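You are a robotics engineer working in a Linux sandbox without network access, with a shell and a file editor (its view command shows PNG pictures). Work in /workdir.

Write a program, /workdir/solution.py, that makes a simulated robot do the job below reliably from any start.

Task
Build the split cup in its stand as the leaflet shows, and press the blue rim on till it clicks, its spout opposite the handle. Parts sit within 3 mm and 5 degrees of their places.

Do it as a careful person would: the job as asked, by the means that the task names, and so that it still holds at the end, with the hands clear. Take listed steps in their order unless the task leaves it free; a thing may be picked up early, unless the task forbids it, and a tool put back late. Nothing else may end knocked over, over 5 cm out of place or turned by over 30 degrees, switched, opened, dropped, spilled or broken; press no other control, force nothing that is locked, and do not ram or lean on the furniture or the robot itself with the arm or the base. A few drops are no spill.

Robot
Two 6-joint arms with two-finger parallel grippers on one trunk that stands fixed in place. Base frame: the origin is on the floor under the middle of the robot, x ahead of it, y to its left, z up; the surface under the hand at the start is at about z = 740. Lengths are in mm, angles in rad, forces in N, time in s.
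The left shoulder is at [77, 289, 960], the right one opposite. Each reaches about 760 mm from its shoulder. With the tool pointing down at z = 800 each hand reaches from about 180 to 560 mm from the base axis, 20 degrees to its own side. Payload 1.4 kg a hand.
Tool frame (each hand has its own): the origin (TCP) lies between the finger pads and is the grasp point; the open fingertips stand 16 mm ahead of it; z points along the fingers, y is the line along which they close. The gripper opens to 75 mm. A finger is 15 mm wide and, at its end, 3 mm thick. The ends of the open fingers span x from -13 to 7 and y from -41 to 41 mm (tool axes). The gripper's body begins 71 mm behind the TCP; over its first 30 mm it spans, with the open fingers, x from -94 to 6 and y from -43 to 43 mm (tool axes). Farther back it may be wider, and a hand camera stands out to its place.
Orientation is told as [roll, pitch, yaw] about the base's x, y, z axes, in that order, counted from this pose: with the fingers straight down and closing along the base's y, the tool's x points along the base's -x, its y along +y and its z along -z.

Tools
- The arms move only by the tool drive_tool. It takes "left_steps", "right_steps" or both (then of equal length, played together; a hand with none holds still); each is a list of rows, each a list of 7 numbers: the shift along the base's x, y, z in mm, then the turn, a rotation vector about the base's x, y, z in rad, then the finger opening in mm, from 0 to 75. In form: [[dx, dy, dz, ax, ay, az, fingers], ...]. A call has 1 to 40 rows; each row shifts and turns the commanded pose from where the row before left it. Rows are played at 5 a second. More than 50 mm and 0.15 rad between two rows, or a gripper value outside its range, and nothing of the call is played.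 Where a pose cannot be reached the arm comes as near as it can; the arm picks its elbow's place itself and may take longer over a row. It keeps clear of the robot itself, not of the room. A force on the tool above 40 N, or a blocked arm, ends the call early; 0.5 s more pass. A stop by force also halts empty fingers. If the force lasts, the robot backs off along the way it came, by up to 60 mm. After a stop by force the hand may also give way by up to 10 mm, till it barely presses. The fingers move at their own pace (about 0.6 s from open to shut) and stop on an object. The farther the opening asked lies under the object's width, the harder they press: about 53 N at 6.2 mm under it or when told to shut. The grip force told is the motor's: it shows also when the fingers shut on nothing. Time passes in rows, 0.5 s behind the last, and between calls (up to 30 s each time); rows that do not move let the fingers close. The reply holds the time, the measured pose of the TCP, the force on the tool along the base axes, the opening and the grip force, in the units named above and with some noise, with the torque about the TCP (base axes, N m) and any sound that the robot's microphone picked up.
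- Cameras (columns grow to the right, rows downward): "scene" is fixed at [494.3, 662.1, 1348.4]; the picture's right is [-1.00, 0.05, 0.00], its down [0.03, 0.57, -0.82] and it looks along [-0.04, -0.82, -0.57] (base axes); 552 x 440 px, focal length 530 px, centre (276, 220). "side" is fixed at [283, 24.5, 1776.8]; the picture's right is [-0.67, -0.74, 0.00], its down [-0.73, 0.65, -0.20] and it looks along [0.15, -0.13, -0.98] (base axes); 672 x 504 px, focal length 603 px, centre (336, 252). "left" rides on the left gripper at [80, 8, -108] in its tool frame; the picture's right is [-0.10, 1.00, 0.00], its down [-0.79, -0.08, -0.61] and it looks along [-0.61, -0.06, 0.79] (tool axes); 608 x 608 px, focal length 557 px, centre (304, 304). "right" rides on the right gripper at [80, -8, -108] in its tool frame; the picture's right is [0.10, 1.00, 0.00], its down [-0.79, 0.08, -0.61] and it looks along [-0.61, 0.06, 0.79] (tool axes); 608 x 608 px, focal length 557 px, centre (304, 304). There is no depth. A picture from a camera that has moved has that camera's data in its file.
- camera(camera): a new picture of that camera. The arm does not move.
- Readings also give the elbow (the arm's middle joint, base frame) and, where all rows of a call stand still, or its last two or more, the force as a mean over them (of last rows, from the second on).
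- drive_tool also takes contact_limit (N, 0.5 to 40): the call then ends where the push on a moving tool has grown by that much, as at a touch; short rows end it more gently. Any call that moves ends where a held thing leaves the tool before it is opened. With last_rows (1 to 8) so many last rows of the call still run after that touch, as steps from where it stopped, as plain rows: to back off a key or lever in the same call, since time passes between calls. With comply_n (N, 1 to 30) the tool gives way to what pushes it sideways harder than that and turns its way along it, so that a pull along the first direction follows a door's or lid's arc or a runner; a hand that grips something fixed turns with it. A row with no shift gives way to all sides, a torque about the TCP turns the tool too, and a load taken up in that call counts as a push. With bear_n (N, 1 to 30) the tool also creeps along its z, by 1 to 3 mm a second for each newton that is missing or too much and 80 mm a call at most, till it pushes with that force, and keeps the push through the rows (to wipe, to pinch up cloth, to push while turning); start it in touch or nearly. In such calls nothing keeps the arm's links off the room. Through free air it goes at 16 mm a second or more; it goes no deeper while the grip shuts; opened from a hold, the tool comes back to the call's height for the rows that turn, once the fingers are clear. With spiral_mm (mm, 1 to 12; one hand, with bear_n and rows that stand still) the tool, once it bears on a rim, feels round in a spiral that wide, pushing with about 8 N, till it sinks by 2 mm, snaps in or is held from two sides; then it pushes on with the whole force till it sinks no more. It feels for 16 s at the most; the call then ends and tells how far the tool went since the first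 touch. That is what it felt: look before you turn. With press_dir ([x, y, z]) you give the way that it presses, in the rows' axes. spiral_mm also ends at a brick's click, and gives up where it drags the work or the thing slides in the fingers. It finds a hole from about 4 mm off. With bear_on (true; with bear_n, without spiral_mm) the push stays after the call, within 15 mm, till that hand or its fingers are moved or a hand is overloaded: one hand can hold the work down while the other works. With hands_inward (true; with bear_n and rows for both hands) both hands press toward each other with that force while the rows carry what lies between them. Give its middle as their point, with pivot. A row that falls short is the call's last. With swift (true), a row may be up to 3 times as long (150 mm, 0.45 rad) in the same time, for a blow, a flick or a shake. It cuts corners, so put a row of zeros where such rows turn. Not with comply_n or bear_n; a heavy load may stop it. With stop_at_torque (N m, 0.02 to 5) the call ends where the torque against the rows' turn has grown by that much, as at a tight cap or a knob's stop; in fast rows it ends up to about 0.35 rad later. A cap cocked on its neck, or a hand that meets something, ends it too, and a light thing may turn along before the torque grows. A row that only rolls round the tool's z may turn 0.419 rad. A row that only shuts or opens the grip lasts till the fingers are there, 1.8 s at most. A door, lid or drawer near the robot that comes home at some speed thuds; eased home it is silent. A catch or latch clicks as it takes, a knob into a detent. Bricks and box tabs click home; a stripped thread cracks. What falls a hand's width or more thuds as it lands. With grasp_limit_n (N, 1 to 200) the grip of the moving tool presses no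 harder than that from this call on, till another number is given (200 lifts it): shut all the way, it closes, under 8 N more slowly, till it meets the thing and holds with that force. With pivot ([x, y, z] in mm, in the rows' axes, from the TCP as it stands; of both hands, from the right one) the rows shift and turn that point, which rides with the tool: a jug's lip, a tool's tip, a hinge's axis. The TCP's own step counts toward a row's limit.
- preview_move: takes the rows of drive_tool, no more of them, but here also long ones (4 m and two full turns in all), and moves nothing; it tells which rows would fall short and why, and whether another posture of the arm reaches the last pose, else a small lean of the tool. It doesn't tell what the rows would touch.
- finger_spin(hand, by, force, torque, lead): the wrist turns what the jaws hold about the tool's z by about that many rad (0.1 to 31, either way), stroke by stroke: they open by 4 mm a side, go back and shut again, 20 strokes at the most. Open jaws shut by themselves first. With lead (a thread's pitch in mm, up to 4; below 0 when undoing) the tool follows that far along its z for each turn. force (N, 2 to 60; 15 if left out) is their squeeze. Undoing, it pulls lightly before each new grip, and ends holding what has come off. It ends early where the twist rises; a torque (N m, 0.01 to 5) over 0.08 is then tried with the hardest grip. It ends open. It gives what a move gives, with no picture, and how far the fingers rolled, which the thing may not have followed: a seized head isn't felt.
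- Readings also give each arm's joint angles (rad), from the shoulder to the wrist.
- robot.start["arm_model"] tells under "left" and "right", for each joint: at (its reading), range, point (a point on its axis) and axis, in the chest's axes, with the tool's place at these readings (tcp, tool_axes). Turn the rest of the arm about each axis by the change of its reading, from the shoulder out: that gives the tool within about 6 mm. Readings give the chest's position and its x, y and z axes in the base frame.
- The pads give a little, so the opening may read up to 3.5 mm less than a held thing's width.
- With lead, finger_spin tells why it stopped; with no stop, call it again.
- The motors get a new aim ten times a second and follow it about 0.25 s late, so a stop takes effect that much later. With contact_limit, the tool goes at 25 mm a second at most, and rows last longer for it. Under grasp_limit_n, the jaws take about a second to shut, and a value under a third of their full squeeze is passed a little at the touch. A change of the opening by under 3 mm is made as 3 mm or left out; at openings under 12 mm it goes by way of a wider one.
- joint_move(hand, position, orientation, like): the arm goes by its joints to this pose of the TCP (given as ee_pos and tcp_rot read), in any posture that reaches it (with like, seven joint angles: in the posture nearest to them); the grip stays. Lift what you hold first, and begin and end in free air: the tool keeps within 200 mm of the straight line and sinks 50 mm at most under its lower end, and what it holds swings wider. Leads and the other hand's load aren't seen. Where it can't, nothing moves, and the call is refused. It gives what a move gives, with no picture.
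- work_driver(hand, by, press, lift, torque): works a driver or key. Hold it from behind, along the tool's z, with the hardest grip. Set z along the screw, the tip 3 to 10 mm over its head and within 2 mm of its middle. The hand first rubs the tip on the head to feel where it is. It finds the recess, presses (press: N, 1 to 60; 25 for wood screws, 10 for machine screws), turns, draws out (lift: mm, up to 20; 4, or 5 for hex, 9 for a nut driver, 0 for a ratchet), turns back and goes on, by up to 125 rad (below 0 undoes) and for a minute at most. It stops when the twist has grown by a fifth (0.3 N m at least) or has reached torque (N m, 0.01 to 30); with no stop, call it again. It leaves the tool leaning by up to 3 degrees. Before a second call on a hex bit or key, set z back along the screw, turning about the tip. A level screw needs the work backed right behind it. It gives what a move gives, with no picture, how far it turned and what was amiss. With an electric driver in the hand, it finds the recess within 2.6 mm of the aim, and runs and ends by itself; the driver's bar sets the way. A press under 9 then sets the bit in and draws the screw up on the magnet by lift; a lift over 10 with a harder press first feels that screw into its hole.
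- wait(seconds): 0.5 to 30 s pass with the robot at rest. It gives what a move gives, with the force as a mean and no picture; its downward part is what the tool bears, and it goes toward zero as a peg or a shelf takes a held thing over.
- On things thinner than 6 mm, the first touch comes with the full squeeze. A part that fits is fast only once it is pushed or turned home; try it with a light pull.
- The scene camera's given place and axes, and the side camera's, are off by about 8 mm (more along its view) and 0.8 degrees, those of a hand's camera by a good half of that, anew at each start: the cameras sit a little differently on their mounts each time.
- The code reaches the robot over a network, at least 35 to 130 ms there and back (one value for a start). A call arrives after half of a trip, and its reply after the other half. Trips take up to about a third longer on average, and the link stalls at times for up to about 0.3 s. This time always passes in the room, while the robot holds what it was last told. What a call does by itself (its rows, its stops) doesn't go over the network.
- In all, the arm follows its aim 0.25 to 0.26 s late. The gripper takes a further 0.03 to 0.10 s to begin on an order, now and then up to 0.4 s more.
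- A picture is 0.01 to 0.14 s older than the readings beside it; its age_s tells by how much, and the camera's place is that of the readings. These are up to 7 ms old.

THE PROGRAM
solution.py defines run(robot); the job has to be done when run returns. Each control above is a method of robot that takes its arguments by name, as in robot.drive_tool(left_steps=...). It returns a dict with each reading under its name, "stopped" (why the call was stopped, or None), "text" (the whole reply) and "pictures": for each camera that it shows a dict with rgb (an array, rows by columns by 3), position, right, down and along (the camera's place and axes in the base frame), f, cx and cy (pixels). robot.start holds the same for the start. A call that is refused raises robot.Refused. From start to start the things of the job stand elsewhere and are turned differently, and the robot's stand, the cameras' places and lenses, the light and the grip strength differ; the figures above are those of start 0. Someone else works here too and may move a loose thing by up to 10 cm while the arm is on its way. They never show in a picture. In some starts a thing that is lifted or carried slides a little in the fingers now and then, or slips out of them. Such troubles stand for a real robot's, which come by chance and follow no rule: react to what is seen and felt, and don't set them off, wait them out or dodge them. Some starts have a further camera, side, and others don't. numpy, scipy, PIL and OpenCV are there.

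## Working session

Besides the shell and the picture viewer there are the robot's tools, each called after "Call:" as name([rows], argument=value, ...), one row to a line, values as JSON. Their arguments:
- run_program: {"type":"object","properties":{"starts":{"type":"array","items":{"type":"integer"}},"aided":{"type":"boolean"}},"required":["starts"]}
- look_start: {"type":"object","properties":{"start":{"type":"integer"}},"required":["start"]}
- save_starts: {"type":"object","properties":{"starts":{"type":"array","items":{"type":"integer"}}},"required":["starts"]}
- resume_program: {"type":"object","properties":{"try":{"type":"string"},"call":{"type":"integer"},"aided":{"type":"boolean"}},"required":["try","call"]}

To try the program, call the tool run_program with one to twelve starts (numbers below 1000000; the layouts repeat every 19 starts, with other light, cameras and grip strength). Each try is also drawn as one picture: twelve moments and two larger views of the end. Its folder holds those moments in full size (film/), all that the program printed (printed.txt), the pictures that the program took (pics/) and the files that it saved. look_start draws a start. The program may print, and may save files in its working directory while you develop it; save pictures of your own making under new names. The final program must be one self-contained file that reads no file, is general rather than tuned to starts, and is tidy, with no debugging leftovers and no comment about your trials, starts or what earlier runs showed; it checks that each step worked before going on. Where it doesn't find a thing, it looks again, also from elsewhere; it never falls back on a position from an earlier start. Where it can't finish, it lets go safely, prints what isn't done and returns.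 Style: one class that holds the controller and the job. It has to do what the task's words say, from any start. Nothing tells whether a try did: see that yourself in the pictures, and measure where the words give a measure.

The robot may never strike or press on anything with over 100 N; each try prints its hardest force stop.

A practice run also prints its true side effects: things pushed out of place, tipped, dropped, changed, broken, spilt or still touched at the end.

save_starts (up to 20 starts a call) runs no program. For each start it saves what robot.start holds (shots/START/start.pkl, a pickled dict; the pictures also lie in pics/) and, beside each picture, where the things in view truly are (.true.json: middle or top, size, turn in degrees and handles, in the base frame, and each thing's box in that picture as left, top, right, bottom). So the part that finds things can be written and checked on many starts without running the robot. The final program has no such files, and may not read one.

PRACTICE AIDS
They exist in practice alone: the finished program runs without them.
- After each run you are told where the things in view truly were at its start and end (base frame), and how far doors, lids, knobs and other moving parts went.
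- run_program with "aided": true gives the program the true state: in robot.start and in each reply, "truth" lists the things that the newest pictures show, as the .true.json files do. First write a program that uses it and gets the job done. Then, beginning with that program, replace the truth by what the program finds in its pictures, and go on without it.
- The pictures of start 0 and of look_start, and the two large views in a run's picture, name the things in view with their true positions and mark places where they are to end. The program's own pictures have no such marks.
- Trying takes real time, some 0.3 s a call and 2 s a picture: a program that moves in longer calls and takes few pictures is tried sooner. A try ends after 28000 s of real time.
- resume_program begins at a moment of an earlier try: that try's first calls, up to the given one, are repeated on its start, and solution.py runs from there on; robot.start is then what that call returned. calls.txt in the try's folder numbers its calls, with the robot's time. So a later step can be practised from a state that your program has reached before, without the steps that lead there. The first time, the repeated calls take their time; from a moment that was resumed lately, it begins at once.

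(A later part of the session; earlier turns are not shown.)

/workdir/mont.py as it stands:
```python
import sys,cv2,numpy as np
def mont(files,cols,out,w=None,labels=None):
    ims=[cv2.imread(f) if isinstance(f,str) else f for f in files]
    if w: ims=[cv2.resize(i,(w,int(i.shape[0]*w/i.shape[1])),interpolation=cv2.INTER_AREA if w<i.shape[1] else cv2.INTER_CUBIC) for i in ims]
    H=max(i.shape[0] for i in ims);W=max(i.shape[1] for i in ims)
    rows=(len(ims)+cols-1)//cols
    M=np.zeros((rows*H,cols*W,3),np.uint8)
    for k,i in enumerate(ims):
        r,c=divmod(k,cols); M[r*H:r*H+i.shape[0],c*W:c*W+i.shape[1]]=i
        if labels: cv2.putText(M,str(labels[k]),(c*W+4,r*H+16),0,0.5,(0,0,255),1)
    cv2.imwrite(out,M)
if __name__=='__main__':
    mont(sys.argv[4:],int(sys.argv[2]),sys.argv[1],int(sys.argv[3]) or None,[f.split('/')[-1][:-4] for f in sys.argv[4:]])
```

```bash
cd /workdir && cat src/e_move.py src/z_dev.py build.py
```

```text
    # ------------------------------------------------------------ keeping clear

    def tool_of(self, hand, joints):
        return tool_at(hand, joints + self.offsets[hand]) @ self.local[f"{hand} tool"]

    def joints_of(self, hand, tools):
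        return joints_for(hand, tools @ inverse(self.local[f"{hand} tool"])) - self.offsets[hand]

    def relief(self, *omitted):
        """Height maps of what stands on the table: a sharp one, and one with a wide margin."""
        heights = np.full(RELIEF_GRID.shape[:2], TABLE_TOP, np.float32)
        if "board" in self.local:
            along, across, _ = np.moveaxis(carry(self.where(None, "board"), RELIEF_GRID), -1, 0)
            leaflets = 2.5 * (across - BOARD_OUTLINE[1][1] - 8 + 0.5 * np.maximum(np.abs(along) - 330, 0))
            heights[:] = self.where("board")[2, 3] - BOARD_THICKNESS + np.clip(leaflets, 0, 280)
        else:
            heights += 130
        for name in self.things():
            if name not in (*omitted, *map(self.held, SIDES)):
                faces = carry(self.where(name), SOLIDS[name]["faces"])
                layer = np.zeros_like(heights)
                for face in faces[np.argsort(faces[..., 2].max(1))]:
                    cv2.fillConvexPoly(layer, np.array(relief_cells(face)[::-1], np.int32).T.copy(), face[:, 2].max())
                heights = np.maximum(heights, layer)
        heights[RELIEF_GRID[..., 0] < TRUNK_FRONT] = SHOULDER[2]
        return [cv2.dilate(heights, cv2.getStructuringElement(cv2.MORPH_ELLIPSE, (size, size))) for size in (3, 19)]

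    def arm_cloud(self, hand, joints, loaded=True):
        """Points on an arm and on what it holds, for one posture or a stack."""
        name = self.held(hand)
        load = carry(self.local[name], SOLIDS[name]["points"]) if name and loaded else np.zeros((0, 3))
        return np.concatenate([arm_points(hand, joints + self.offsets[hand], self.opening[hand]),
                               carry(self.tool_of(hand, joints), load)], -2)

    def apart(self, hand, clouds, postures=(), loaded=True):
        """How near each cloud of points comes to the other arm, as it stands and in some further postures."""
        other = OTHER[hand]
        tree = cKDTree(self.arm_cloud(other, np.array([self.joints[other], *postures]), loaded).reshape(-1, 3))
        return np.minimum(tree.query(clouds, distance_upper_bound=120)[0].min(-1), 120)

    def route(self, hand, goal):
        """Postures on a way to a goal that keeps clear of the things and of the other arm, or None."""
        start, wide = self.joints[hand], self.relief()[1]
        ends = self.arm_cloud(hand, np.array([start, goal]))
        height, gap = np.minimum(headroom(wide, ends) - 3, 25), min(self.apart(hand, ends[0]) - 5, 50)
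        rest = self.joints_of(hand, REST[hand])
        ways = [[start, start + first * RAISE, *middle, goal + last * RAISE, goal]
                for middle in ([], [(start + goal + rest) / 3 + 0.3 * RAISE], [rest + 0.2 * RAISE])
                for first, last in sorted(itertools.product((0, 0.12, 0.3, 0.55), repeat=2), key=sum)]
        for way in ways:
            path = np.concatenate([np.linspace(a, b, 2 + int(np.abs((b - a) / TRAVEL_STEP).max()))[1:]
                                   for a, b in zip(way, way[1:])])
            clouds = self.arm_cloud(hand, path)
            beside_ends = height + 0.3 * np.linalg.norm(clouds[:, None, 0] - ends[:, 0], axis=2)
            if (slack(path).min() > min(slack(start), 0) - 0.01 and self.apart(hand, clouds).min() > gap
                    and (headroom(wide, clouds) > np.minimum(beside_ends.min(1), 25)).all()):
                return path
        return None

    # ------------------------------------------------------------ moving

    def play(self, hand, commands, **options):
        """Command a series of postures. Tells whether all of them were played."""
        tools = tool_at(hand, [self.command[hand], *np.clip(commands, JOINT_LOW - 0.025, JOINT_HIGH + 0.025)])
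        rows = []
        for a, b in zip(tools, tools[1:]):
            step = np.r_[b[:3, 3] - a[:3, 3], untwist(b @ inverse(a))[3:]]
            count = 1 + int(max(np.linalg.norm(step[:3]) / 48, np.linalg.norm(step[3:]) / 0.145))
            rows += [[*(step / count).tolist(), float(self.opening[hand])]] * count
        self.command[hand] = joints_for(hand, tools[-1])
        for first in range(0, len(rows), 40):
            self.absorb(self.robot.drive_tool(**{f"{hand}_steps": rows[first:first + 40]}, **options))
            if self.reply["stopped"] or "short" in self.reply["text"]:
                self.command[hand] = self.joints[hand]
                return False
        return True

    def follow(self, hand, path, free=True):
        """Lead the joints along a path, each commanded ahead by its friction. In free air that lead is learnt."""
        start = believed = self.joints[hand]
        command, heading, commands = self.command[hand], np.zeros(6), []
        lead = self.lead[hand]
        command = np.clip(command, start + 0.8 * lead[0], start + 0.8 * lead[1])
        for goal in path:
            ahead = goal - believed
            moving = (np.abs(ahead) > 0.6 * LEAST_STEP) | (ahead * heading > 0)
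            self.came_from[hand] = np.where(moving & (ahead * heading <= 0), believed, self.came_from[hand])
            heading, believed = np.where(moving, np.sign(ahead), heading), np.where(moving, goal, believed)
            command = np.where(moving, goal + np.where(ahead > 0, lead[1], lead[0]), command)
            commands.append(command)
        played = self.play(hand, [*commands, command])
        if played and free:
            for row, sign in enumerate((-1, 1)):
                seen = np.clip(command - self.joints[hand], *np.sort(np.outer((0.1, 2.5), sign * FRICTION_LAG), 0))
                lead[row] += 0.5 * (heading == sign) * (seen - lead[row])
        return played

    def straight(self, hand, tool, step=12.0, free=True):
        now = self.where(f"{hand} tool")
        count = 1 + int(np.linalg.norm(untwist(inverse(now) @ tool) * np.repeat((1, 120), 3)) / step)
        return self.follow(hand, self.joints_of(hand, blend(now, tool, np.arange(1, count + 1) / count)), free)

    def miss(self, hand, tool, gauge):
        """How far a hand is from a pose, by a gauge that weighs each direction by its tolerance."""
        return gauge @ untwist(inverse(self.where(f"{hand} tool")) @ tool)

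    def reach(self, hand, tool, gauge, tries=6):
        """Go straight to a pose, then nudge the few joints that best make up for what friction has left."""
        if np.linalg.norm(self.miss(hand, tool, make_gauge(8, 0.06))) > 1 and not self.straight(hand, tool):
            return False
        for _ in range(tries):
            error = self.miss(hand, tool, gauge)
            if error @ error < 1:
                break
            effect = gauge @ tool_jacobian(hand, self.posture(hand))
            steps = np.linalg.pinv(np.concatenate([effect * JOINT_SETS[:, None], np.tile(8 * np.eye(6), (63, 1, 1))], 1)
                                   )[..., :6] @ error
            steps = JOINT_SETS * np.sign(steps) * np.maximum(np.abs(steps), LEAST_STEP)
            scatter = JOINT_SETS @ ((0.5 * LEAST_STEP * effect) ** 2).sum(0)
            best = steps[(((error - steps @ effect.T) ** 2).sum(1) + scatter).argmin()]
            if not self.follow(hand, [self.joints[hand] + best]):
                return False
        return True

    def travel(self, hand, goal):
        """Go to a posture through free air; the other arm gives way if it has to."""
        path = self.route(hand, goal)
        if path is None:
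            aside = self.route(OTHER[hand], self.joints_of(OTHER[hand], REST[OTHER[hand]]))
            if aside is not None:
                self.follow(OTHER[hand], aside)
            path = self.route(hand, goal)
        if path is None:
            return False
        before = path[-3] if len(path) > 2 else self.joints[hand]
        return self.follow(hand, [*path[:-2], *(goal + (before - goal) * share for share in (0.45, 0.15, 0))])

    def rise(self, hand, height, free=True):
        """Lift a hand straight up, as far as it reaches."""
        tools = [pose(up * Z) @ self.where(f"{hand} tool") for up in np.linspace(height, 0, 12)]
        return self.straight(hand, next((tool for tool in tools if slack(self.joints_of(hand, tool)) > 0), tools[-1]),
                             free=free)

    def set_fingers(self, hand, opening):
        self.opening[hand] = opening
        self.play(hand, [self.command[hand]] * 3)

    def viewpoint(self, hand, target, wish, distance, postures=()):
        """A free posture from which a hand's camera sees a place from about a direction and a distance, or None."""
        tools = pose(target) @ OUTLOOKS[:, None] @ [pose(-distance * scale * AIM) for scale in (0.85, 1, 1.25, 1.6)]
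        eyes = tools.reshape(-1, 4, 4)
        joints = self.joints_of(hand, eyes @ inverse(self.local[hand]))
        lines = eyes[:, :3, 3] - target
        merit = (unit(lines) @ unit(wish) - 0.4 * np.abs(np.log(np.linalg.norm(lines, axis=1) / distance))
                 - 0.025 * np.linalg.norm(joints - self.joints[hand], axis=1))
        usable = np.flatnonzero(slack(joints) > 0.06)
        sharp, wide = self.relief()
        for batch in np.array_split(usable[np.argsort(-merit[usable])], 1 + len(usable) // 100):
            clouds = self.arm_cloud(hand, joints[batch])
            rays = target + unit(lines[batch])[:, None] * np.arange(75, 0.8 * distance, 15)[:, None]
            good = ((headroom(wide, clouds) > 35) & (self.apart(hand, clouds, postures) > 60)
                    & (headroom(sharp, rays) > 0) & (self.apart(hand, rays, postures, loaded=False) > 25))
            if good.any():
                return joints[batch[good.argmax()]]
        return None

    def watch(self, hand, target, wish, distance, postures=()):
        """Bring a free hand's camera to bear on a place."""
        self.opening[hand] = 75
        joints = self.viewpoint(hand, target, wish, distance, postures)
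        return joints is not None and self.travel(hand, joints)


# ================================================================ DEV ONLY
import pickle, time, traceback, os
np.set_printoptions(precision=1, suppress=True, linewidth=200)
K = np.repeat((1, 1000), 3)
DEV = {"n": 0, "calls": 0, "moves": [], "fits": [], "truth": None, "depth": 0, "pending": [], "states": {}}
TRUE = {"cup": "split cup", "rim": "spout rim", "handle": "cup handle", "stand": "cup stand", "board": "split cup board"}


def say(*a):
    with open("log.txt", "a") as f:
        print(" " * DEV["depth"], *a, file=f)


def overlay(b, view, scale=1):
    im = view["rgb"][..., ::-1].copy()
    edge = cv2.morphologyEx(view["free"], cv2.MORPH_GRADIENT, np.ones((2, 2), np.uint8)) > 0
    im[edge] = (255, 255, 0)
    for name, r in view["fits"].items():
        solid = SOLIDS.get(name)
        if solid is None:
            continue
        o = outline(view, solid, r["frame"], spacing=5)
        for p in project(view, carry(r["frame"], o["points"])):
            cv2.circle(im, (int(p[0] * 16), int(p[1] * 16)), 12, (0, 255, 0) if r["good"] else (0, 0, 255), -1, cv2.LINE_AA, 4)
    return im


class Spy:
    def __init__(self, robot):
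        self.r, self.start, self.Refused = robot, robot.start, robot.Refused

    def __getattr__(self, name):
        def call(**k):
            reply = getattr(self.r, name)(**k)
            DEV["calls"] += 1
            if name == "camera":
                DEV["picture"] = reply["pictures"][k["camera"]]
            if reply.get("truth"):
                DEV["truth"] = reply["truth"]
            extra = [l for l in reply["text"].split("\n") if not l.startswith(("left", "right", "chest", "time"))]
            if name != "camera" and (reply["stopped"] or extra):
                say("!!", DEV["calls"], reply["stopped"], extra)
            return reply
        return call


class Dev(CupBuilder):
    def flush(self, keep=0):
        while len(DEV["pending"]) > keep:
            v = DEV["pending"].pop(0)
            cv2.imwrite(f"o{v['n']:03d}_{v['camera']}.jpg", overlay(self, v), [1, 88])

    def view(self, camera, picture=None):
        self.flush(3)
        v = super().view(camera, picture)
        DEV["n"] += 1
        v.update(n=DEV["n"], fits={}, rgb=(picture or DEV["picture"])["rgb"])
        DEV["pending"].append(v)
        DEV["fits"].append({"n": v["n"], "call": DEV["calls"], "camera": camera, "parent": dict(self.parent), "local": dict(self.local), "offsets": dict(self.offsets), "joints": dict(self.joints),
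                            "reply": {k: x for k, x in self.reply.items() if k != "pictures"}, "fits": v["fits"], "cov": self.covariance.astype(np.float32), "white": self.white[camera],
                            "picture": {k: x for k, x in (picture or DEV["picture"]).items() if k != "rgb"}})
        return v

    def examine(self, view, name, solid=None):
        r = super().examine(view, name, solid)
        DEV["last"] = (view, name)
        return r

    def accept(self, r):
        good = super().accept(r)
        view, name = DEV["last"]
        if r and "n" in view:
            view["fits"][name] = {"frame": r["frame"], "good": good}
            sh = adjoint(inverse(pose(SOLIDS[name]["middle"]))) @ r["shift"] if name in SOLIDS else r["shift"]
            say(f"o{view['n']} {view['camera']} {name} {'ok' if good else 'BAD'} q{r['quality']:.2f} e{r['evidence']:.0f} s{r.get('surprise', 0):.0f}", (sh * K).round(1))
        return good

    def play(self, hand, commands, **o):
        q0, c0 = self.joints[hand], self.command[hand]
        r = super().play(hand, commands, **o)
        DEV["moves"].append((hand, q0, c0, np.array(commands), self.joints[hand], self.reply[hand + "_contact_force"], self.width(hand), DEV["calls"]))
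        return r

    def true(self, name):
        ts = [t for t in DEV["truth"] or [] if t["name"] == TRUE.get(name, " ".join(name.split()[-2:]))]
        if not ts or name not in self.local:
            return ""
        t = min(ts, key=lambda t: np.linalg.norm(t["centre"] - self.middle(name)))
        return f"true {t['centre']} {t['yaw']} {t['tilt']} err {self.middle(name) - t['centre']}"

    def state(self):
        return pickle.dumps({k: v for k, v in self.__dict__.items() if k not in ("robot", "reply")})


def trace(name, before=None, after=None):
    old = getattr(Dev, name)

    def new(self, *a, **k):
        if before:
            say(f"> {name} c{DEV['calls']} t{self.reply['time']:.0f}", before(self, *a, **k))
            DEV["states"][DEV["calls"]] = self.state()
        DEV["depth"] += bool(before)
        try:
            r = old(self, *a, **k)
        finally:
            DEV["depth"] -= bool(before)
        if after:
            out = after(self, r, *a, **k)
            if out is not None:
                say(f"< {name}", out)
        return r
    setattr(Dev, name, new)


def grip_text(s, r, name):
    T = s.where(name) @ r[1]["tool"]
    return f"{r[0]} grip{[g is r[1] for g in GRIPS[name]].index(True)} dir {(T[:3, 2] * 100).round()} spot {None if r[2] is None else r[2][:3].round(1).tolist()}"


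for _n in ("place", "take", "insert", "put_down", "find", "confirm", "press_home", "recover"):
    if hasattr(Dev, _n):
        trace(_n, lambda s, n, *a, **k: n, lambda s, r, n, *a, **k: f"{r} {s.middle(n) if n in s.local else None} {s.true(n)}")
trace("survey", lambda s: "", lambda s, r: f"{s.offsets['left'] * 1000} {s.offsets['right'] * 1000}")
trace("plan", None, grip_text)
trace("reach", None, lambda s, r, h, t, g, **k: f"c{DEV['calls']} {s.miss(h, t, g)}")
trace("straight", None, lambda s, r, h, t, step=0, free=True: None if free else f"c{DEV['calls']} {t[:3, 3] - s.where(h + ' tool')[:3, 3]} F{s.reply[h + '_contact_force']}")
trace("travel", None, lambda s, r, *a: None if r else f"FAILED {a}")
trace("watch", None, lambda s, r, *a: None if r else f"FAILED {a[:4]}")
trace("set_fingers", None, lambda s, r, h, o: f"{h} {o} -> {s.width(h)} {s.reply[h + '_grip_force']}" if o < 75 else None)
trace("holds", None, lambda s, r, h, *a: f"{r} w{s.width(h)} off {s.offset(s.held(h)) * K if s.held(h) else None} {s.true(s.held(h)) if s.held(h) else ''}")
trace("inspect", None, lambda s, r, n, *a: f"{r} off {s.offset(n) * K if n in s.local else None} {s.true(n)}")
trace("let_go", lambda s, *a: "", None)


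def run(robot):
    t0 = time.process_time()
    if RESUME:
        b = Dev.__new__(Dev)
        b.__dict__.update(pickle.loads(RESUME[1]))
        b.robot, b.reply = Spy(robot), robot.start
        DEV["calls"] = RESUME[0]
    else:
        b = Dev(Spy(robot))
    try:
        script(b)
    except Exception:
        print(traceback.format_exc()[-700:])
        say(traceback.format_exc())
    b.flush()
    pickle.dump({k: DEV[k] for k in ("moves", "states", "fits")}, open("dev.pkl", "wb"))
    print("done", b.done, "calls", DEV["calls"], "pics", DEV["n"], "cpu", round(time.process_time() - t0), "t", b.reply["time"])


def script(b):
    b.build()
"""build.py [dev [script.py [run call]]] -> solution.py (and lib.py, importable copy)"""
import sys,pickle,glob
s=''.join(open(f).read() for f in sorted(glob.glob('/workdir/src/[a-y]_*.py')))
if len(sys.argv)>1:
    s+=open('/workdir/src/z_dev.py').read()
    if len(sys.argv)>2: s+='\n\n'+open(sys.argv[2]).read()
    R=None
    if len(sys.argv)>4:
        c=int(sys.argv[4]); R=(c,pickle.load(open(f'/workdir/runs/{sys.argv[3]}/dev.pkl','rb'))['states'][c])
    s+=f'\nRESUME = {R!r}\n'
    open('/workdir/lib.py','w').write(s)
open('/workdir/solution.py','w').write(s)
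compile(s,'solution.py','exec')
```

```bash
cd /workdir && cat src/f_job.py; cat ed.py show.py
```

```text
    # ------------------------------------------------------------ finding things

    def middle(self, name):
        return carry(self.where(name), SOLIDS[name]["middle"])

    def look(self, camera, *names):
        """Take a picture and fit some things to it. Gives the view, with what was seen of each."""
        view = self.view(camera)
        view["seen"] = {name: self.sight(view, name) for name in names if name in self.local}
        return view

    def outlooks(self, near=None):
        """Views to search in: those of the fixed cameras, then the hands' from over the table, nearest first."""
        for camera in self.fixed:
            yield self.look(camera, "stand", "board")
        spots = [np.array([x, y, TABLE_TOP]) for x in (520, 350) for y in (100, -100, 300, -300, 480, -480)]
        if near is not None:
            spots = [near, *sorted(spots, key=lambda spot: np.linalg.norm(spot - near))]
        for spot in spots:
            hand = "left" if spot[1] > 0 else "right"
            if not self.held(hand) and self.watch(hand, spot, Z - 0.3 * X, 400):
                yield self.look(hand, "stand", "board")
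        self.withdraw()
        for camera in self.fixed:
            yield self.look(camera, "stand", "board")

    def confirm(self, name):
        """Look at a thing from close by, from up to three sides, till it is seen clearly."""
        place = self.middle(name)
        hand = "left" if place[1] > 0 else "right"
        for wish in ((-0.5, 0.4 * SIDES[hand], 1), (-0.6, -0.5 * SIDES[hand], 1), (-1, 0, 0.8)):
            if self.watch(hand, place, wish, 290):
                view = self.look(hand, *(other for other in ("stand", "cup", "rim", "board") if other != name))
                if name in self.local and name in DIVIDERS and self.sight(view, name) or self.discover(view, name):
                    return True
        self.forget(name)
        return False

    def discover(self, view, name):
        self.forget(name)
        if name in DIVIDERS:
            self.search_racks(view)
        return name in self.local or self.search(view, name)

    def find(self, name):
        """Find a thing anew."""
        near = np.r_[self.middle(name)[:2], TABLE_TOP] if name in self.local else None
        if not any(self.discover(view, name) and self.confirm(name) for view in self.outlooks(near)):
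            raise RuntimeError(f"the {name} was not found")

    def survey(self):
        """Find the board and the parts, and learn the arms' errors by looking at them from several sides."""
        for hand in SIDES:
            self.calibrate(hand)
        if not any(self.search_board(view) for view in self.outlooks()):
            raise RuntimeError("the stand was not found")
        self.withdraw()
        for camera in self.fixed:
            view = self.look(camera, "stand", "board")
            self.search_racks(view)
            for name in ("cup", "rim", "handle"):
                if name not in self.local:
                    self.search(view, name)
        for hand, side in SIDES.items():
            for aside, wish, distance in ((40, (-0.6, 0.3, 1), 420), (190, (-0.5, 0.5, 1), 380), (90, (-1, 0, 0.8), 360)):
                if self.watch(hand, self.middle("stand") + aside * side * Y, np.multiply(wish, (1, side, 1)), distance):
                    self.search_racks(self.look(hand, "stand", "board", "rim", *DIVIDERS))
        for name in ("cup", "rim", "handle"):
            if not (name in self.local and self.confirm(name)):
                self.find(name)
        for name in DIVIDERS:
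            if name not in self.local:
                self.find(name)

    def withdraw(self):
        for hand in SIDES:
            self.travel(hand, self.joints_of(hand, REST[hand]))

    # ------------------------------------------------------------ choosing grips

    def merits(self, name, frames, lift, taking):
        """How well each hand holds a part by each grip, for each of its poses; minus infinity where it cannot."""
        grips = GRIPS[name]
        sharp, wide = self.relief(name)
        tools = np.array(frames)[:, None] @ np.array([grip["tool"] for grip in grips])
        result = np.full((len(frames), len(SIDES), len(grips)), -np.inf)
        for side, hand in enumerate(SIDES):
            joints = self.joints_of(hand, tools)
            spare = np.minimum(slack(joints), slack(self.joints_of(hand, pose(lift * Z) @ tools)))
            for index, grip in enumerate(grips):
                usable = np.flatnonzero(spare[:, index] > 0.03)
                if len(usable):
                    fingers, body = hand_points(grip["opening"] if taking else grip["width"] + 4)
                    bulk = np.concatenate([carry(tools[usable, index], body), *arm_bodies(hand, joints[usable, index])], 1)
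                    fingers = carry(tools[usable, index], fingers)
                    room = headroom(wide, bulk)
                    merit = (grip["merit"] / 2 - 0.6 * np.exp(-spare[usable, index] / 0.1) - 0.3 * np.exp(-np.abs(room) / 20)
                             - 0.1 * (headroom(wide, fingers) < -12))
                    result[usable, side, index] = np.where((room > 6) & (headroom(sharp, fingers) > -2), merit, -np.inf)
        return result

    def free_spots(self, name):
        """Poses in which a part may be put down on the open table, to be taken anew."""
        level = self.where("board")[2, 3] - BOARD_THICKNESS
        room = cv2.distanceTransform((self.relief(name)[0] < level + 3).astype(np.uint8), cv2.DIST_L2, 3) * RELIEF_CELL
        radius = np.linalg.norm(np.sort(np.ptp(SOLIDS[name]["corners"], axis=0))[1:]) / 2
        places = carry(self.where("board"), [(x, BOARD_OUTLINE[0][1] - radius - 14, -BOARD_THICKNESS)
                                             for x in range(-240, 241, 80)])
        return [flat_pose(*place, yaw) @ rest for place in places[room[relief_cells(places)] > radius]
                for yaw in np.radians(np.arange(0, 360, 30)) for rest in RESTS[name]]

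    def plan(self, name):
        """The hand and the grip to take a part with, and a pose to put it down in first if it cannot go straight."""
        parent, goal, depth = GOALS[name]
        here = self.merits(name, [self.where(name)], 120 if name in DIVIDERS else HOVER, True)[0]
        there = self.merits(name, [self.where(parent) @ goal], depth + 25, False)[0]
        merit, spot = here + there, None
        if merit.max() < -0.8:
            spots = self.free_spots(name)
            between = self.merits(name, spots, HOVER, True)
            onward = (between + there).max((1, 2))
            onward = np.maximum(onward, (between + (between + onward[:, None, None]).max(0)).max((1, 2)) - 0.5)
            detours = here + between + onward[:, None, None] - 0.5
            if detours.max() > merit.max():
                index = detours.max((1, 2)).argmax()
                merit, spot = detours[index], spots[index]
        if not np.isfinite(merit.max()):
            raise RuntimeError(f"the {name} cannot be taken as it lies")
        side, index = np.unravel_index(merit.argmax(), merit.shape)
        return list(SIDES)[side], GRIPS[name][index], spot

    # ------------------------------------------------------------ taking and placing

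    def take(self, name, hand, grip):
        """Grip a part where it lies and lift it. Tells whether the hand holds it."""
        def target(up):
            return pose(up * Z) @ self.where(name) @ grip["tool"]

        self.opening[hand] = grip["opening"]
        if not self.travel(hand, self.joints_of(hand, target(HOVER))):
            return False
        for up, tolerance in ((28, 2.0), (0, 1.0), (0, 1.0)):
            if not self.look(hand, name)["seen"][name]:
                self.rise(hand, HOVER)
                return False
            self.reach(hand, target(up), make_gauge(np.array([2.5, 1.2, 2.0]) * tolerance, 0.04, pose(PAD)))
        tool = f"{hand} tool"
        self.set_fingers(hand, 0)
        if not grip["width"] - 4.5 < self.width(hand) < grip["width"] + 4:
            self.set_fingers(hand, grip["opening"])
            self.rise(hand, HOVER)
            return False
        self.attach(name, tool, doubt((1, 3, 1), (0.04, 0.02, 0.05), grip["tool"] @ pose(PAD)))
        self.seat_in_pads(name, grip)
        top = max(self.middle(other)[2] for other in DIVIDERS) + 120 if name in DIVIDERS else 0
        self.rise(hand, 30, free=False)
        self.rise(hand, np.clip(top - self.middle(name)[2], HOVER - 30, 90))
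        return self.holds(hand, [hand])

    def seat_in_pads(self, name, grip):
        """The pads centre what they hold and lay it flat between them."""
        pads = grip["tool"] @ pose(PAD)
        firmness = doubt((50, 0.4, 50), (0.008, 1, 0.01), pads) if name in DIVIDERS else doubt(
            (50, 1.5, 50), (0.05, 1, 0.04), pads)
        frame, jacobian = self.relate(name, self.parent[name])
        spread = self.spread(name, self.parent[name])
        shift = spread @ np.linalg.solve(spread + firmness, untwist(inverse(grip["tool"] @ frame)))
        self.correct(jacobian, spread, shift, np.linalg.inv(firmness))

    def holds(self, hand, cameras, *others):
        """Look at how a hand holds its part, which may have slid, and at other things. Tells whether it is there."""
        name = self.held(hand)
        if name is None:
            return False
        pads = inverse(self.local[name]) @ pose(PAD)
        views = [self.look(camera, *others) for camera in cameras]
        for slide, swing in ((1.0, 0.015), (6.0, 0.15)):
            self.attach(name, self.parent[name], doubt((slide, slide / 10, slide), (swing / 8, swing, swing / 8), pads))
            seen = [self.sight(view, name) for view in views]
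            if False not in seen:
                return True
        return any(seen)

    def let_go(self, hand, parent, grip):
        """Open the fingers just enough, and lift them off the part."""
        name = self.held(hand)
        self.follow(hand, [self.joints[hand]], free=False)
        self.attach(name, parent, doubt(2.5, 0.03, pose(SOLIDS[name]["middle"])))
        self.set_fingers(hand, max(grip["width"] + 9, 13))
        away = self.where(name)[:3, :3] @ grip["away"]
        self.straight(hand, pose(30 * away) @ self.where(f"{hand} tool"), 8, free=False)
        self.rise(hand, HOVER - 25)

    def put_down(self, name, hand, grip, spot):
        def target(up):
            return pose(up * Z) @ spot @ inverse(self.local[name])

        if not (self.travel(hand, self.joints_of(hand, target(HOVER))) and self.holds(hand, [hand])):
            return False
        self.reach(hand, target(10), make_gauge(4, 0.03))
        self.straight(hand, target(-2), 6, free=False)
        self.let_go(hand, "board", grip)
        return True

    def offset(self, name):
        """How far a part is from its place, as a twist in the axes of that place."""
        parent, goal, _ = GOALS[name]
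        return untwist(inverse(goal @ ENTRY[name]) @ self.where(name, parent) @ ENTRY[name])

    def insert(self, name, hand, grip):
        """Lower a held part into its place, steering by both hands' cameras."""
        parent, goal, depth = GOALS[name]
        other = OTHER[hand]

        def target(up):
            return self.where(parent) @ pose(up * Z) @ goal @ inverse(self.local[name])

        def gauge(scale):
            return make_gauge(*(scale * np.array(part) for part in AIMING[name]), self.local[name] @ ENTRY[name])

        postures = [self.joints_of(hand, target(up)) for up in (0, depth + 25)]
        mouth = (self.where(parent) @ pose(depth * Z) @ goal @ ENTRY[name])[:3, 3]
        if self.apart(other, self.arm_cloud(other, self.joints[other]), postures) < 55:
            self.travel(other, self.joints_of(other, REST[other]))
        if not self.travel(hand, postures[-1]):
            return False
        watching = self.watch(other, mouth, np.multiply(WATCH_FROM[name], (1, SIDES[other], 1)), 240, postures)
        cameras = [other, hand] if watching else [hand, *self.fixed]
        if not self.holds(hand, cameras, parent):
            return False
        for _ in range(4):
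            for _ in range(4):
                self.reach(hand, target(depth + 7), gauge(1))
                if not self.holds(hand, cameras, parent):
                    return False
                if np.linalg.norm(self.miss(hand, target(depth + 7), gauge(1.4))) < 1:
                    break
            entered = max(depth - 14, 0)
            self.straight(hand, target(entered - 2), 5, free=False)
            if not self.holds(hand, cameras, parent):
                return False
            offset = self.offset(name)
            if offset[2] < entered + 6 and np.abs(offset[:2]).max() < 3 and np.abs(offset[3:]).max() < 0.08:
                break
            self.straight(hand, target(depth + 10), 8, free=False)
        else:
            return False
        for up in np.linspace(entered, 0, 1 + int(np.ceil(entered / 25)))[1:]:
            self.straight(hand, target(up), 7, free=False)
        self.let_go(hand, parent, grip)
        return True

    def presser(self, hand, place):
        """The axes in which a hand's shut fingertips can best press down on a place, or None."""
        tools = pose(place + TIP_RADIUS * Z) @ PRESSERS @ pose(-PAD)
        joints = self.joints_of(hand, tools)
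        spare = np.minimum(slack(joints), slack(self.joints_of(hand, pose(40 * Z) @ tools)))
        sharp, wide = self.relief("rim", "handle")
        fingers, body = hand_points(6)
        bulk = np.concatenate([carry(tools, body), *arm_bodies(hand, joints)], 1)
        aside = ((bulk[..., 1] - self.where("cup")[1, 3]) * SIDES[hand]).min(1)
        merit = -tools[:, 2, 2] - 0.5 * np.exp(-np.abs(spare) / 0.1) + 0.005 * np.minimum(aside, 40)
        usable = (spare > 0.04) & (headroom(wide, bulk) > 10) & (headroom(sharp, carry(tools, fingers)) > 0)
        return tools[usable][merit[usable].argmax(), :3, :3] if usable.any() else None

    def poise(self, hand, name, point):
        """Bring a hand's shut fingertips to rest on a point of a part."""
        def target(up):
            return pose(carry(self.where(name), point) + (TIP_RADIUS + up) * Z, axes) @ pose(-PAD)

        axes = self.presser(hand, carry(self.where(name), point))
        self.opening[hand] = 0
        if axes is None or not self.travel(hand, self.joints_of(hand, target(40))):
            return False
        gauge = make_gauge((1.2, 1.2, 4), 0.1, pose(PAD, axes.T))
        for up in (12, 8):
            self.look(hand, name)
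            self.reach(hand, target(up), gauge)
        return self.straight(hand, target(-2), 4, free=False)

    def bear(self, hand, force):
        """Command the joints so far ahead that their springs push the fingertips with a force."""
        force = self.where(f"{hand} tool")[:3, :3].T @ force
        strain = tool_jacobian(hand, self.posture(hand)).T @ np.r_[force, np.cross(PAD, force)] / STIFFNESS
        command = self.joints[hand] + strain + np.clip(strain, -FRICTION_LAG, FRICTION_LAG)
        return self.play(hand, np.linspace(self.command[hand], command, 4)[1:])

    def inspect(self, name):
        """Look at a part in its place with both hands' cameras. Tells whether it was seen there."""
        parent = GOALS[name][0]
        return any([self.look(hand, parent, name)["seen"][name] for hand in SIDES])

    def place(self, name):
        for _ in range(8):
            hand, grip, spot = self.plan(name)
            if self.take(name, hand, grip):
                if spot is not None:
                    self.put_down(name, hand, grip, spot)
                elif self.insert(name, hand, grip):
                    self.inspect(name)
                    return
            if self.held(hand):
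                raise RuntimeError("still held")
            if not self.confirm(name):
                self.find(name)
        raise RuntimeError(f"the {name} could not be placed")

    def build(self):
        try:
            self.survey()
            for name in GOALS:
                self.place(name)
                self.done.append(name)
            self.withdraw()
        except RuntimeError as trouble:
            print(f"Stopped: {trouble}.")


def run(robot):
    CupBuilder(robot).build()
def rep(f,a,b,n=1):
    p=f'/workdir/src/{f}.py'; s=open(p).read()
    assert s.count(a)>=1 and (n==0 or s.count(a)==n),(f,a,s.count(a))
    open(p,'w').write(s.replace(a,b))
def method(f,name,new):
    """replace a whole def (method or function) by new text"""
    import re
    p=f'/workdir/src/{f}.py'; s=open(p).read()
    m=re.search(r'^( *)def '+name+r'\(.*\n((\1 .*)?\n)*',s,re.M); assert m,name
    tail=len(m.group(0))-len(m.group(0).rstrip('\n'))
    new=new.strip('\n')
    open(p,'w').write(s[:m.start()]+(new+'\n'*tail if new else '')+s[m.end():])
"""show.py run [regex to drop] : log.txt without good fits"""
import sys,glob,re
for d in sorted(glob.glob(f'/workdir/runs/{sys.argv[1]}*')):
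    print('=====',d)
    on=len(sys.argv)<4
    for l in open(d+'/log.txt'):
        if not on and re.search(sys.argv[3],l): on=True
        if len(sys.argv)>4 and on and re.search(sys.argv[4],l): break
        if on and l.strip() and not re.search(sys.argv[2] if len(sys.argv)>2 else r' ok q',l):
            print(re.sub(r'(?<=\S) +',' ',l.rstrip()).replace('.0,',',').replace('.0]',']').replace(' divider','')[:200])
```

Call:
resume_program(try="010_start7", call=329, aided=true)

```text
start 7: the program ran to its end; ended at 462 s after 29 calls; force stops 0; side effects: none; picture: runs/011_start7/film.png
truly, at the start (base frame, mm): split cup middle [520.0, 172.0, 791.0], turned -15.0 degrees; wide divider middle [470.0, -305.0, 801.0], turned -90.0 degrees; medium divider middle [470.0, -185.0, 801.0], turned -90.0 degrees; medium divider middle [470.0, -345.0, 801.0], turned -90.0 degrees; narrow divider middle [470.0, -267.0, 801.0], turned -90.0 degrees; narrow divider middle [470.0, -227.0, 801.0], turned -90.0 degrees; cup handle middle [405.0, 204.0, 757.0], turned 33.0 degrees; spout rim middle [619.0, -260.0, 765.0], turned -167.0 degrees; cup stand middle [505.0, -35.0, 763.0], turned -90.0 degrees; split cup board middle [555.0, -35.0, 777.0], turned -90.0 degrees
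truly, at the end (base frame, mm): split cup middle [498.0, -36.0, 809.0], turned -87.0 degrees; wide divider middle [504.0, -36.0, 823.0], turned -87.0 degrees; medium divider middle [506.0, -58.0, 823.0], turned -87.0 degrees; medium divider middle [504.0, -14.0, 823.0], turned -87.0 degrees; narrow divider middle [503.0, 8.0, 823.0], turned -87.0 degrees; narrow divider middle [506.0, -80.0, 823.0], turned -87.0 degrees; cup handle middle [421.0, -40.0, 812.0], turned -87.0 degrees; spout rim middle [518.0, -35.0, 861.0], turned -87.0 degrees; cup stand middle [505.0, -35.0, 763.0], turned -90.0 degrees; split cup board middle [555.0, -35.0, 777.0], turned -90.0 degrees; split cup leaflet middle [830.0, -35.0, 873.0], turned -90.0 degrees
done ['cup', 'wide divider', 'first medium divider', 'second medium divider', 'first narrow divider', 'second narrow divider', 'handle'] calls 358 pics 10 cpu 2 t 461.9
```

```bash
cd /workdir && cat runs/011_start7/log.txt | cut -c1-330; ls runs/011_start7
```

```text
 > let_go c329 t431 
  < set_fingers right 21 -> 20.8 0.1
  < straight c332 [-0.9 -0.3  1.5] F[-0.3, -0.4, -3.2]
 o1 right rim ok q0.59 e74 s1 [-1.5 -0.1  0.1 -4.  19.  25.8]
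 < reach c338 [-0.7  0.2 -0.2 -0.1  0.1 -0.2]
 o2 right rim ok q0.54 e54 s2 [-0.2 -0.7 -1.   6.9  0.7  1.2]
 < reach c340 [ 0.2 -0.1  0.2 -0.1 -0.1 -0. ]
 < straight c341 [-1.8  0.4 -4.3] F[10.9, 2.4, 2.1]
 True
 [[-0.9  0.3  0.2]
 [ 0.3  0.9  0.3]
 [-0.1  0.4 -0.9]]
 o3 left cup ok q0.63 e36 s6 [ 0.1  0.2  1.  -0.8  2.1 17.5]
 o3 left rim ok q0.64 e76 s7 [  3.2   0.3   0.4 -16.2  -4.    3.1]
 0 [-3.4, -0.4, -0.2] [ 0.3 -1.2  0.6] true [519.0, -35.0, 862.0] -87.0 2 err [12.2 12.  -1.8] true [497.0, -36.0, 809.0] -87.0 0 err [12.5 11.8 -1.3]
 o4 left cup ok q0.68 e40 s4 [-1.  -0.5  0.9  6.1  0.9 10. ]
 o4 left rim ok q0.59 e62 s39 [ 2.1  1.   1.   2.5 35.3 -0.3]
 5 [-6.1, -2.6, 5.9] [-0.1 -2.3 -1. ] true [518.0, -35.0, 864.0] -87.0 4 err [13.2 11.8 -3. ] true [497.0, -36.0, 809.0] -87.0 0 err [12.6 11.8 -1.2]
 o5 left cup ok q0.62 e34 s2 [-1.  -0.6  0.6  3.6  0.9  6.9]
 o5 left rim ok q0.63 e73 s3 [ 0.8  0.7 -1.   6.1  3.2  1.6]
 10 [1.8, -0.3, 12.9] [-0.5 -2.1 -2.1] true [518.0, -35.0, 863.0] -87.0 3 err [13.4 11.6 -2.3] true [497.0, -36.0, 809.0] -87.0 0 err [12.6 11.7 -1.2]
 o6 left cup ok q0.62 e34 s2 [-0.6 -0.1  0.1  1.8  1.5  8.7]
 o6 left rim ok q0.64 e74 s15 [  0.2   0.5  -1.5   7.8 -12.3   1.1]
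 15 [-2.0, -2.5, 18.8] [-1.4 -2.5 -2.9] true [518.0, -35.0, 862.0] -87.0 2 err [13.6 11.3 -1.6] true [498.0, -36.0, 809.0] -87.0 0 err [11.7 11.7 -1.2]
 o7 left cup ok q0.64 e36 s2 [-0.4 -0.   0.1  0.1  2.2  7.8]
 o7 left rim ok q0.64 e76 s16 [  0.2   0.4  -1.3   7.1 -15.4   0.6]
 20 [-4.1, -4.1, 23.8] [-2.6 -3.2 -4.2] true [518.0, -35.0, 861.0] -87.0 1 err [13.8 11.2 -0.9] true [498.0, -36.0, 809.0] -87.0 0 err [11.7 11.7 -1.2]
 o8 left cup ok q0.65 e37 s2 [-0.2  0.1  0.2 -0.6  2.8  7.6]
 o8 left rim ok q0.64 e76 s9 [  0.1   0.4  -0.9   6.  -12.   -0.1]
 25 [0.2, -3.9, 28.3] [-4.6 -3.1 -9.3] true [518.0, -35.0, 861.0] -87.0 1 err [13.8 11.1 -1.1] true [498.0, -36.0, 809.0] -87.0 0 err [11.7 11.6 -1.2]
 o9 left cup ok q0.66 e37 s2 [-0.2  0.2  0.2 -0.5  2.1  7. ]
 o9 left rim ok q0.64 e76 s7 [  0.1   0.4  -0.8   5.6 -10.8   0.6]
 30 [-8.3, -6.1, 34.4] [ -5.1  -3.4 -10.3] true [518.0, -34.0, 861.0] -87.0 1 err [13.9 10.  -1.2] true [498.0, -36.0, 809.0] -87.0 0 err [11.7 11.6 -1.2]
 o10 left cup ok q0.65 e35 s6 [ 0.3 -0.9  0.7 -2.4  0.6  6.5]
 o10 left rim ok q0.63 e72 s29 [  0.4  -0.8  -0.4   8.4 -28.2   1.8]
 [{'name': 'split cup', 'centre': [498.0, -36.0, 809.0], 'size': [135.0, 125.0, 85.0], 'yaw': -87.0, 'tilt': 0, 'foot_top_z': [767.0, 852.0]}, {'name': 'cup handle', 'centre': [421.0, -40.0, 812.0], 'size': [16.0, 47.0, 72.0], 'yaw': -87.0, 'tilt': 2, 'foot_top_z': [776.0, 849.0]}, {'name': 'spout rim', 'centre': [518.0, -35.0, 
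calls.txt
dev.pkl
film
film.png
log.txt
o001_right.jpg
o002_right.jpg
o003_left.jpg
o004_left.jpg
o005_left.jpg
o006_left.jpg
o007_left.jpg
o008_left.jpg
o009_left.jpg
o010_left.jpg
pics
printed.txt
solution.py
```

```bash
cd /workdir && tail -1 runs/011_start7/log.txt | cut -c300-; python mont.py v/m.png 3 600 runs/011_start7/o00{2_right,3_left,4_left,7_left,9_left}.jpg runs/011_start7/o010_left.jpg
```

```text
rim', 'centre': [518.0, -35.0, 861.0], 'size': [144.0, 146.0, 31.0], 'yaw': -87.0, 'tilt': 0, 'foot_top_z': [845.0, 877.0]}]
```

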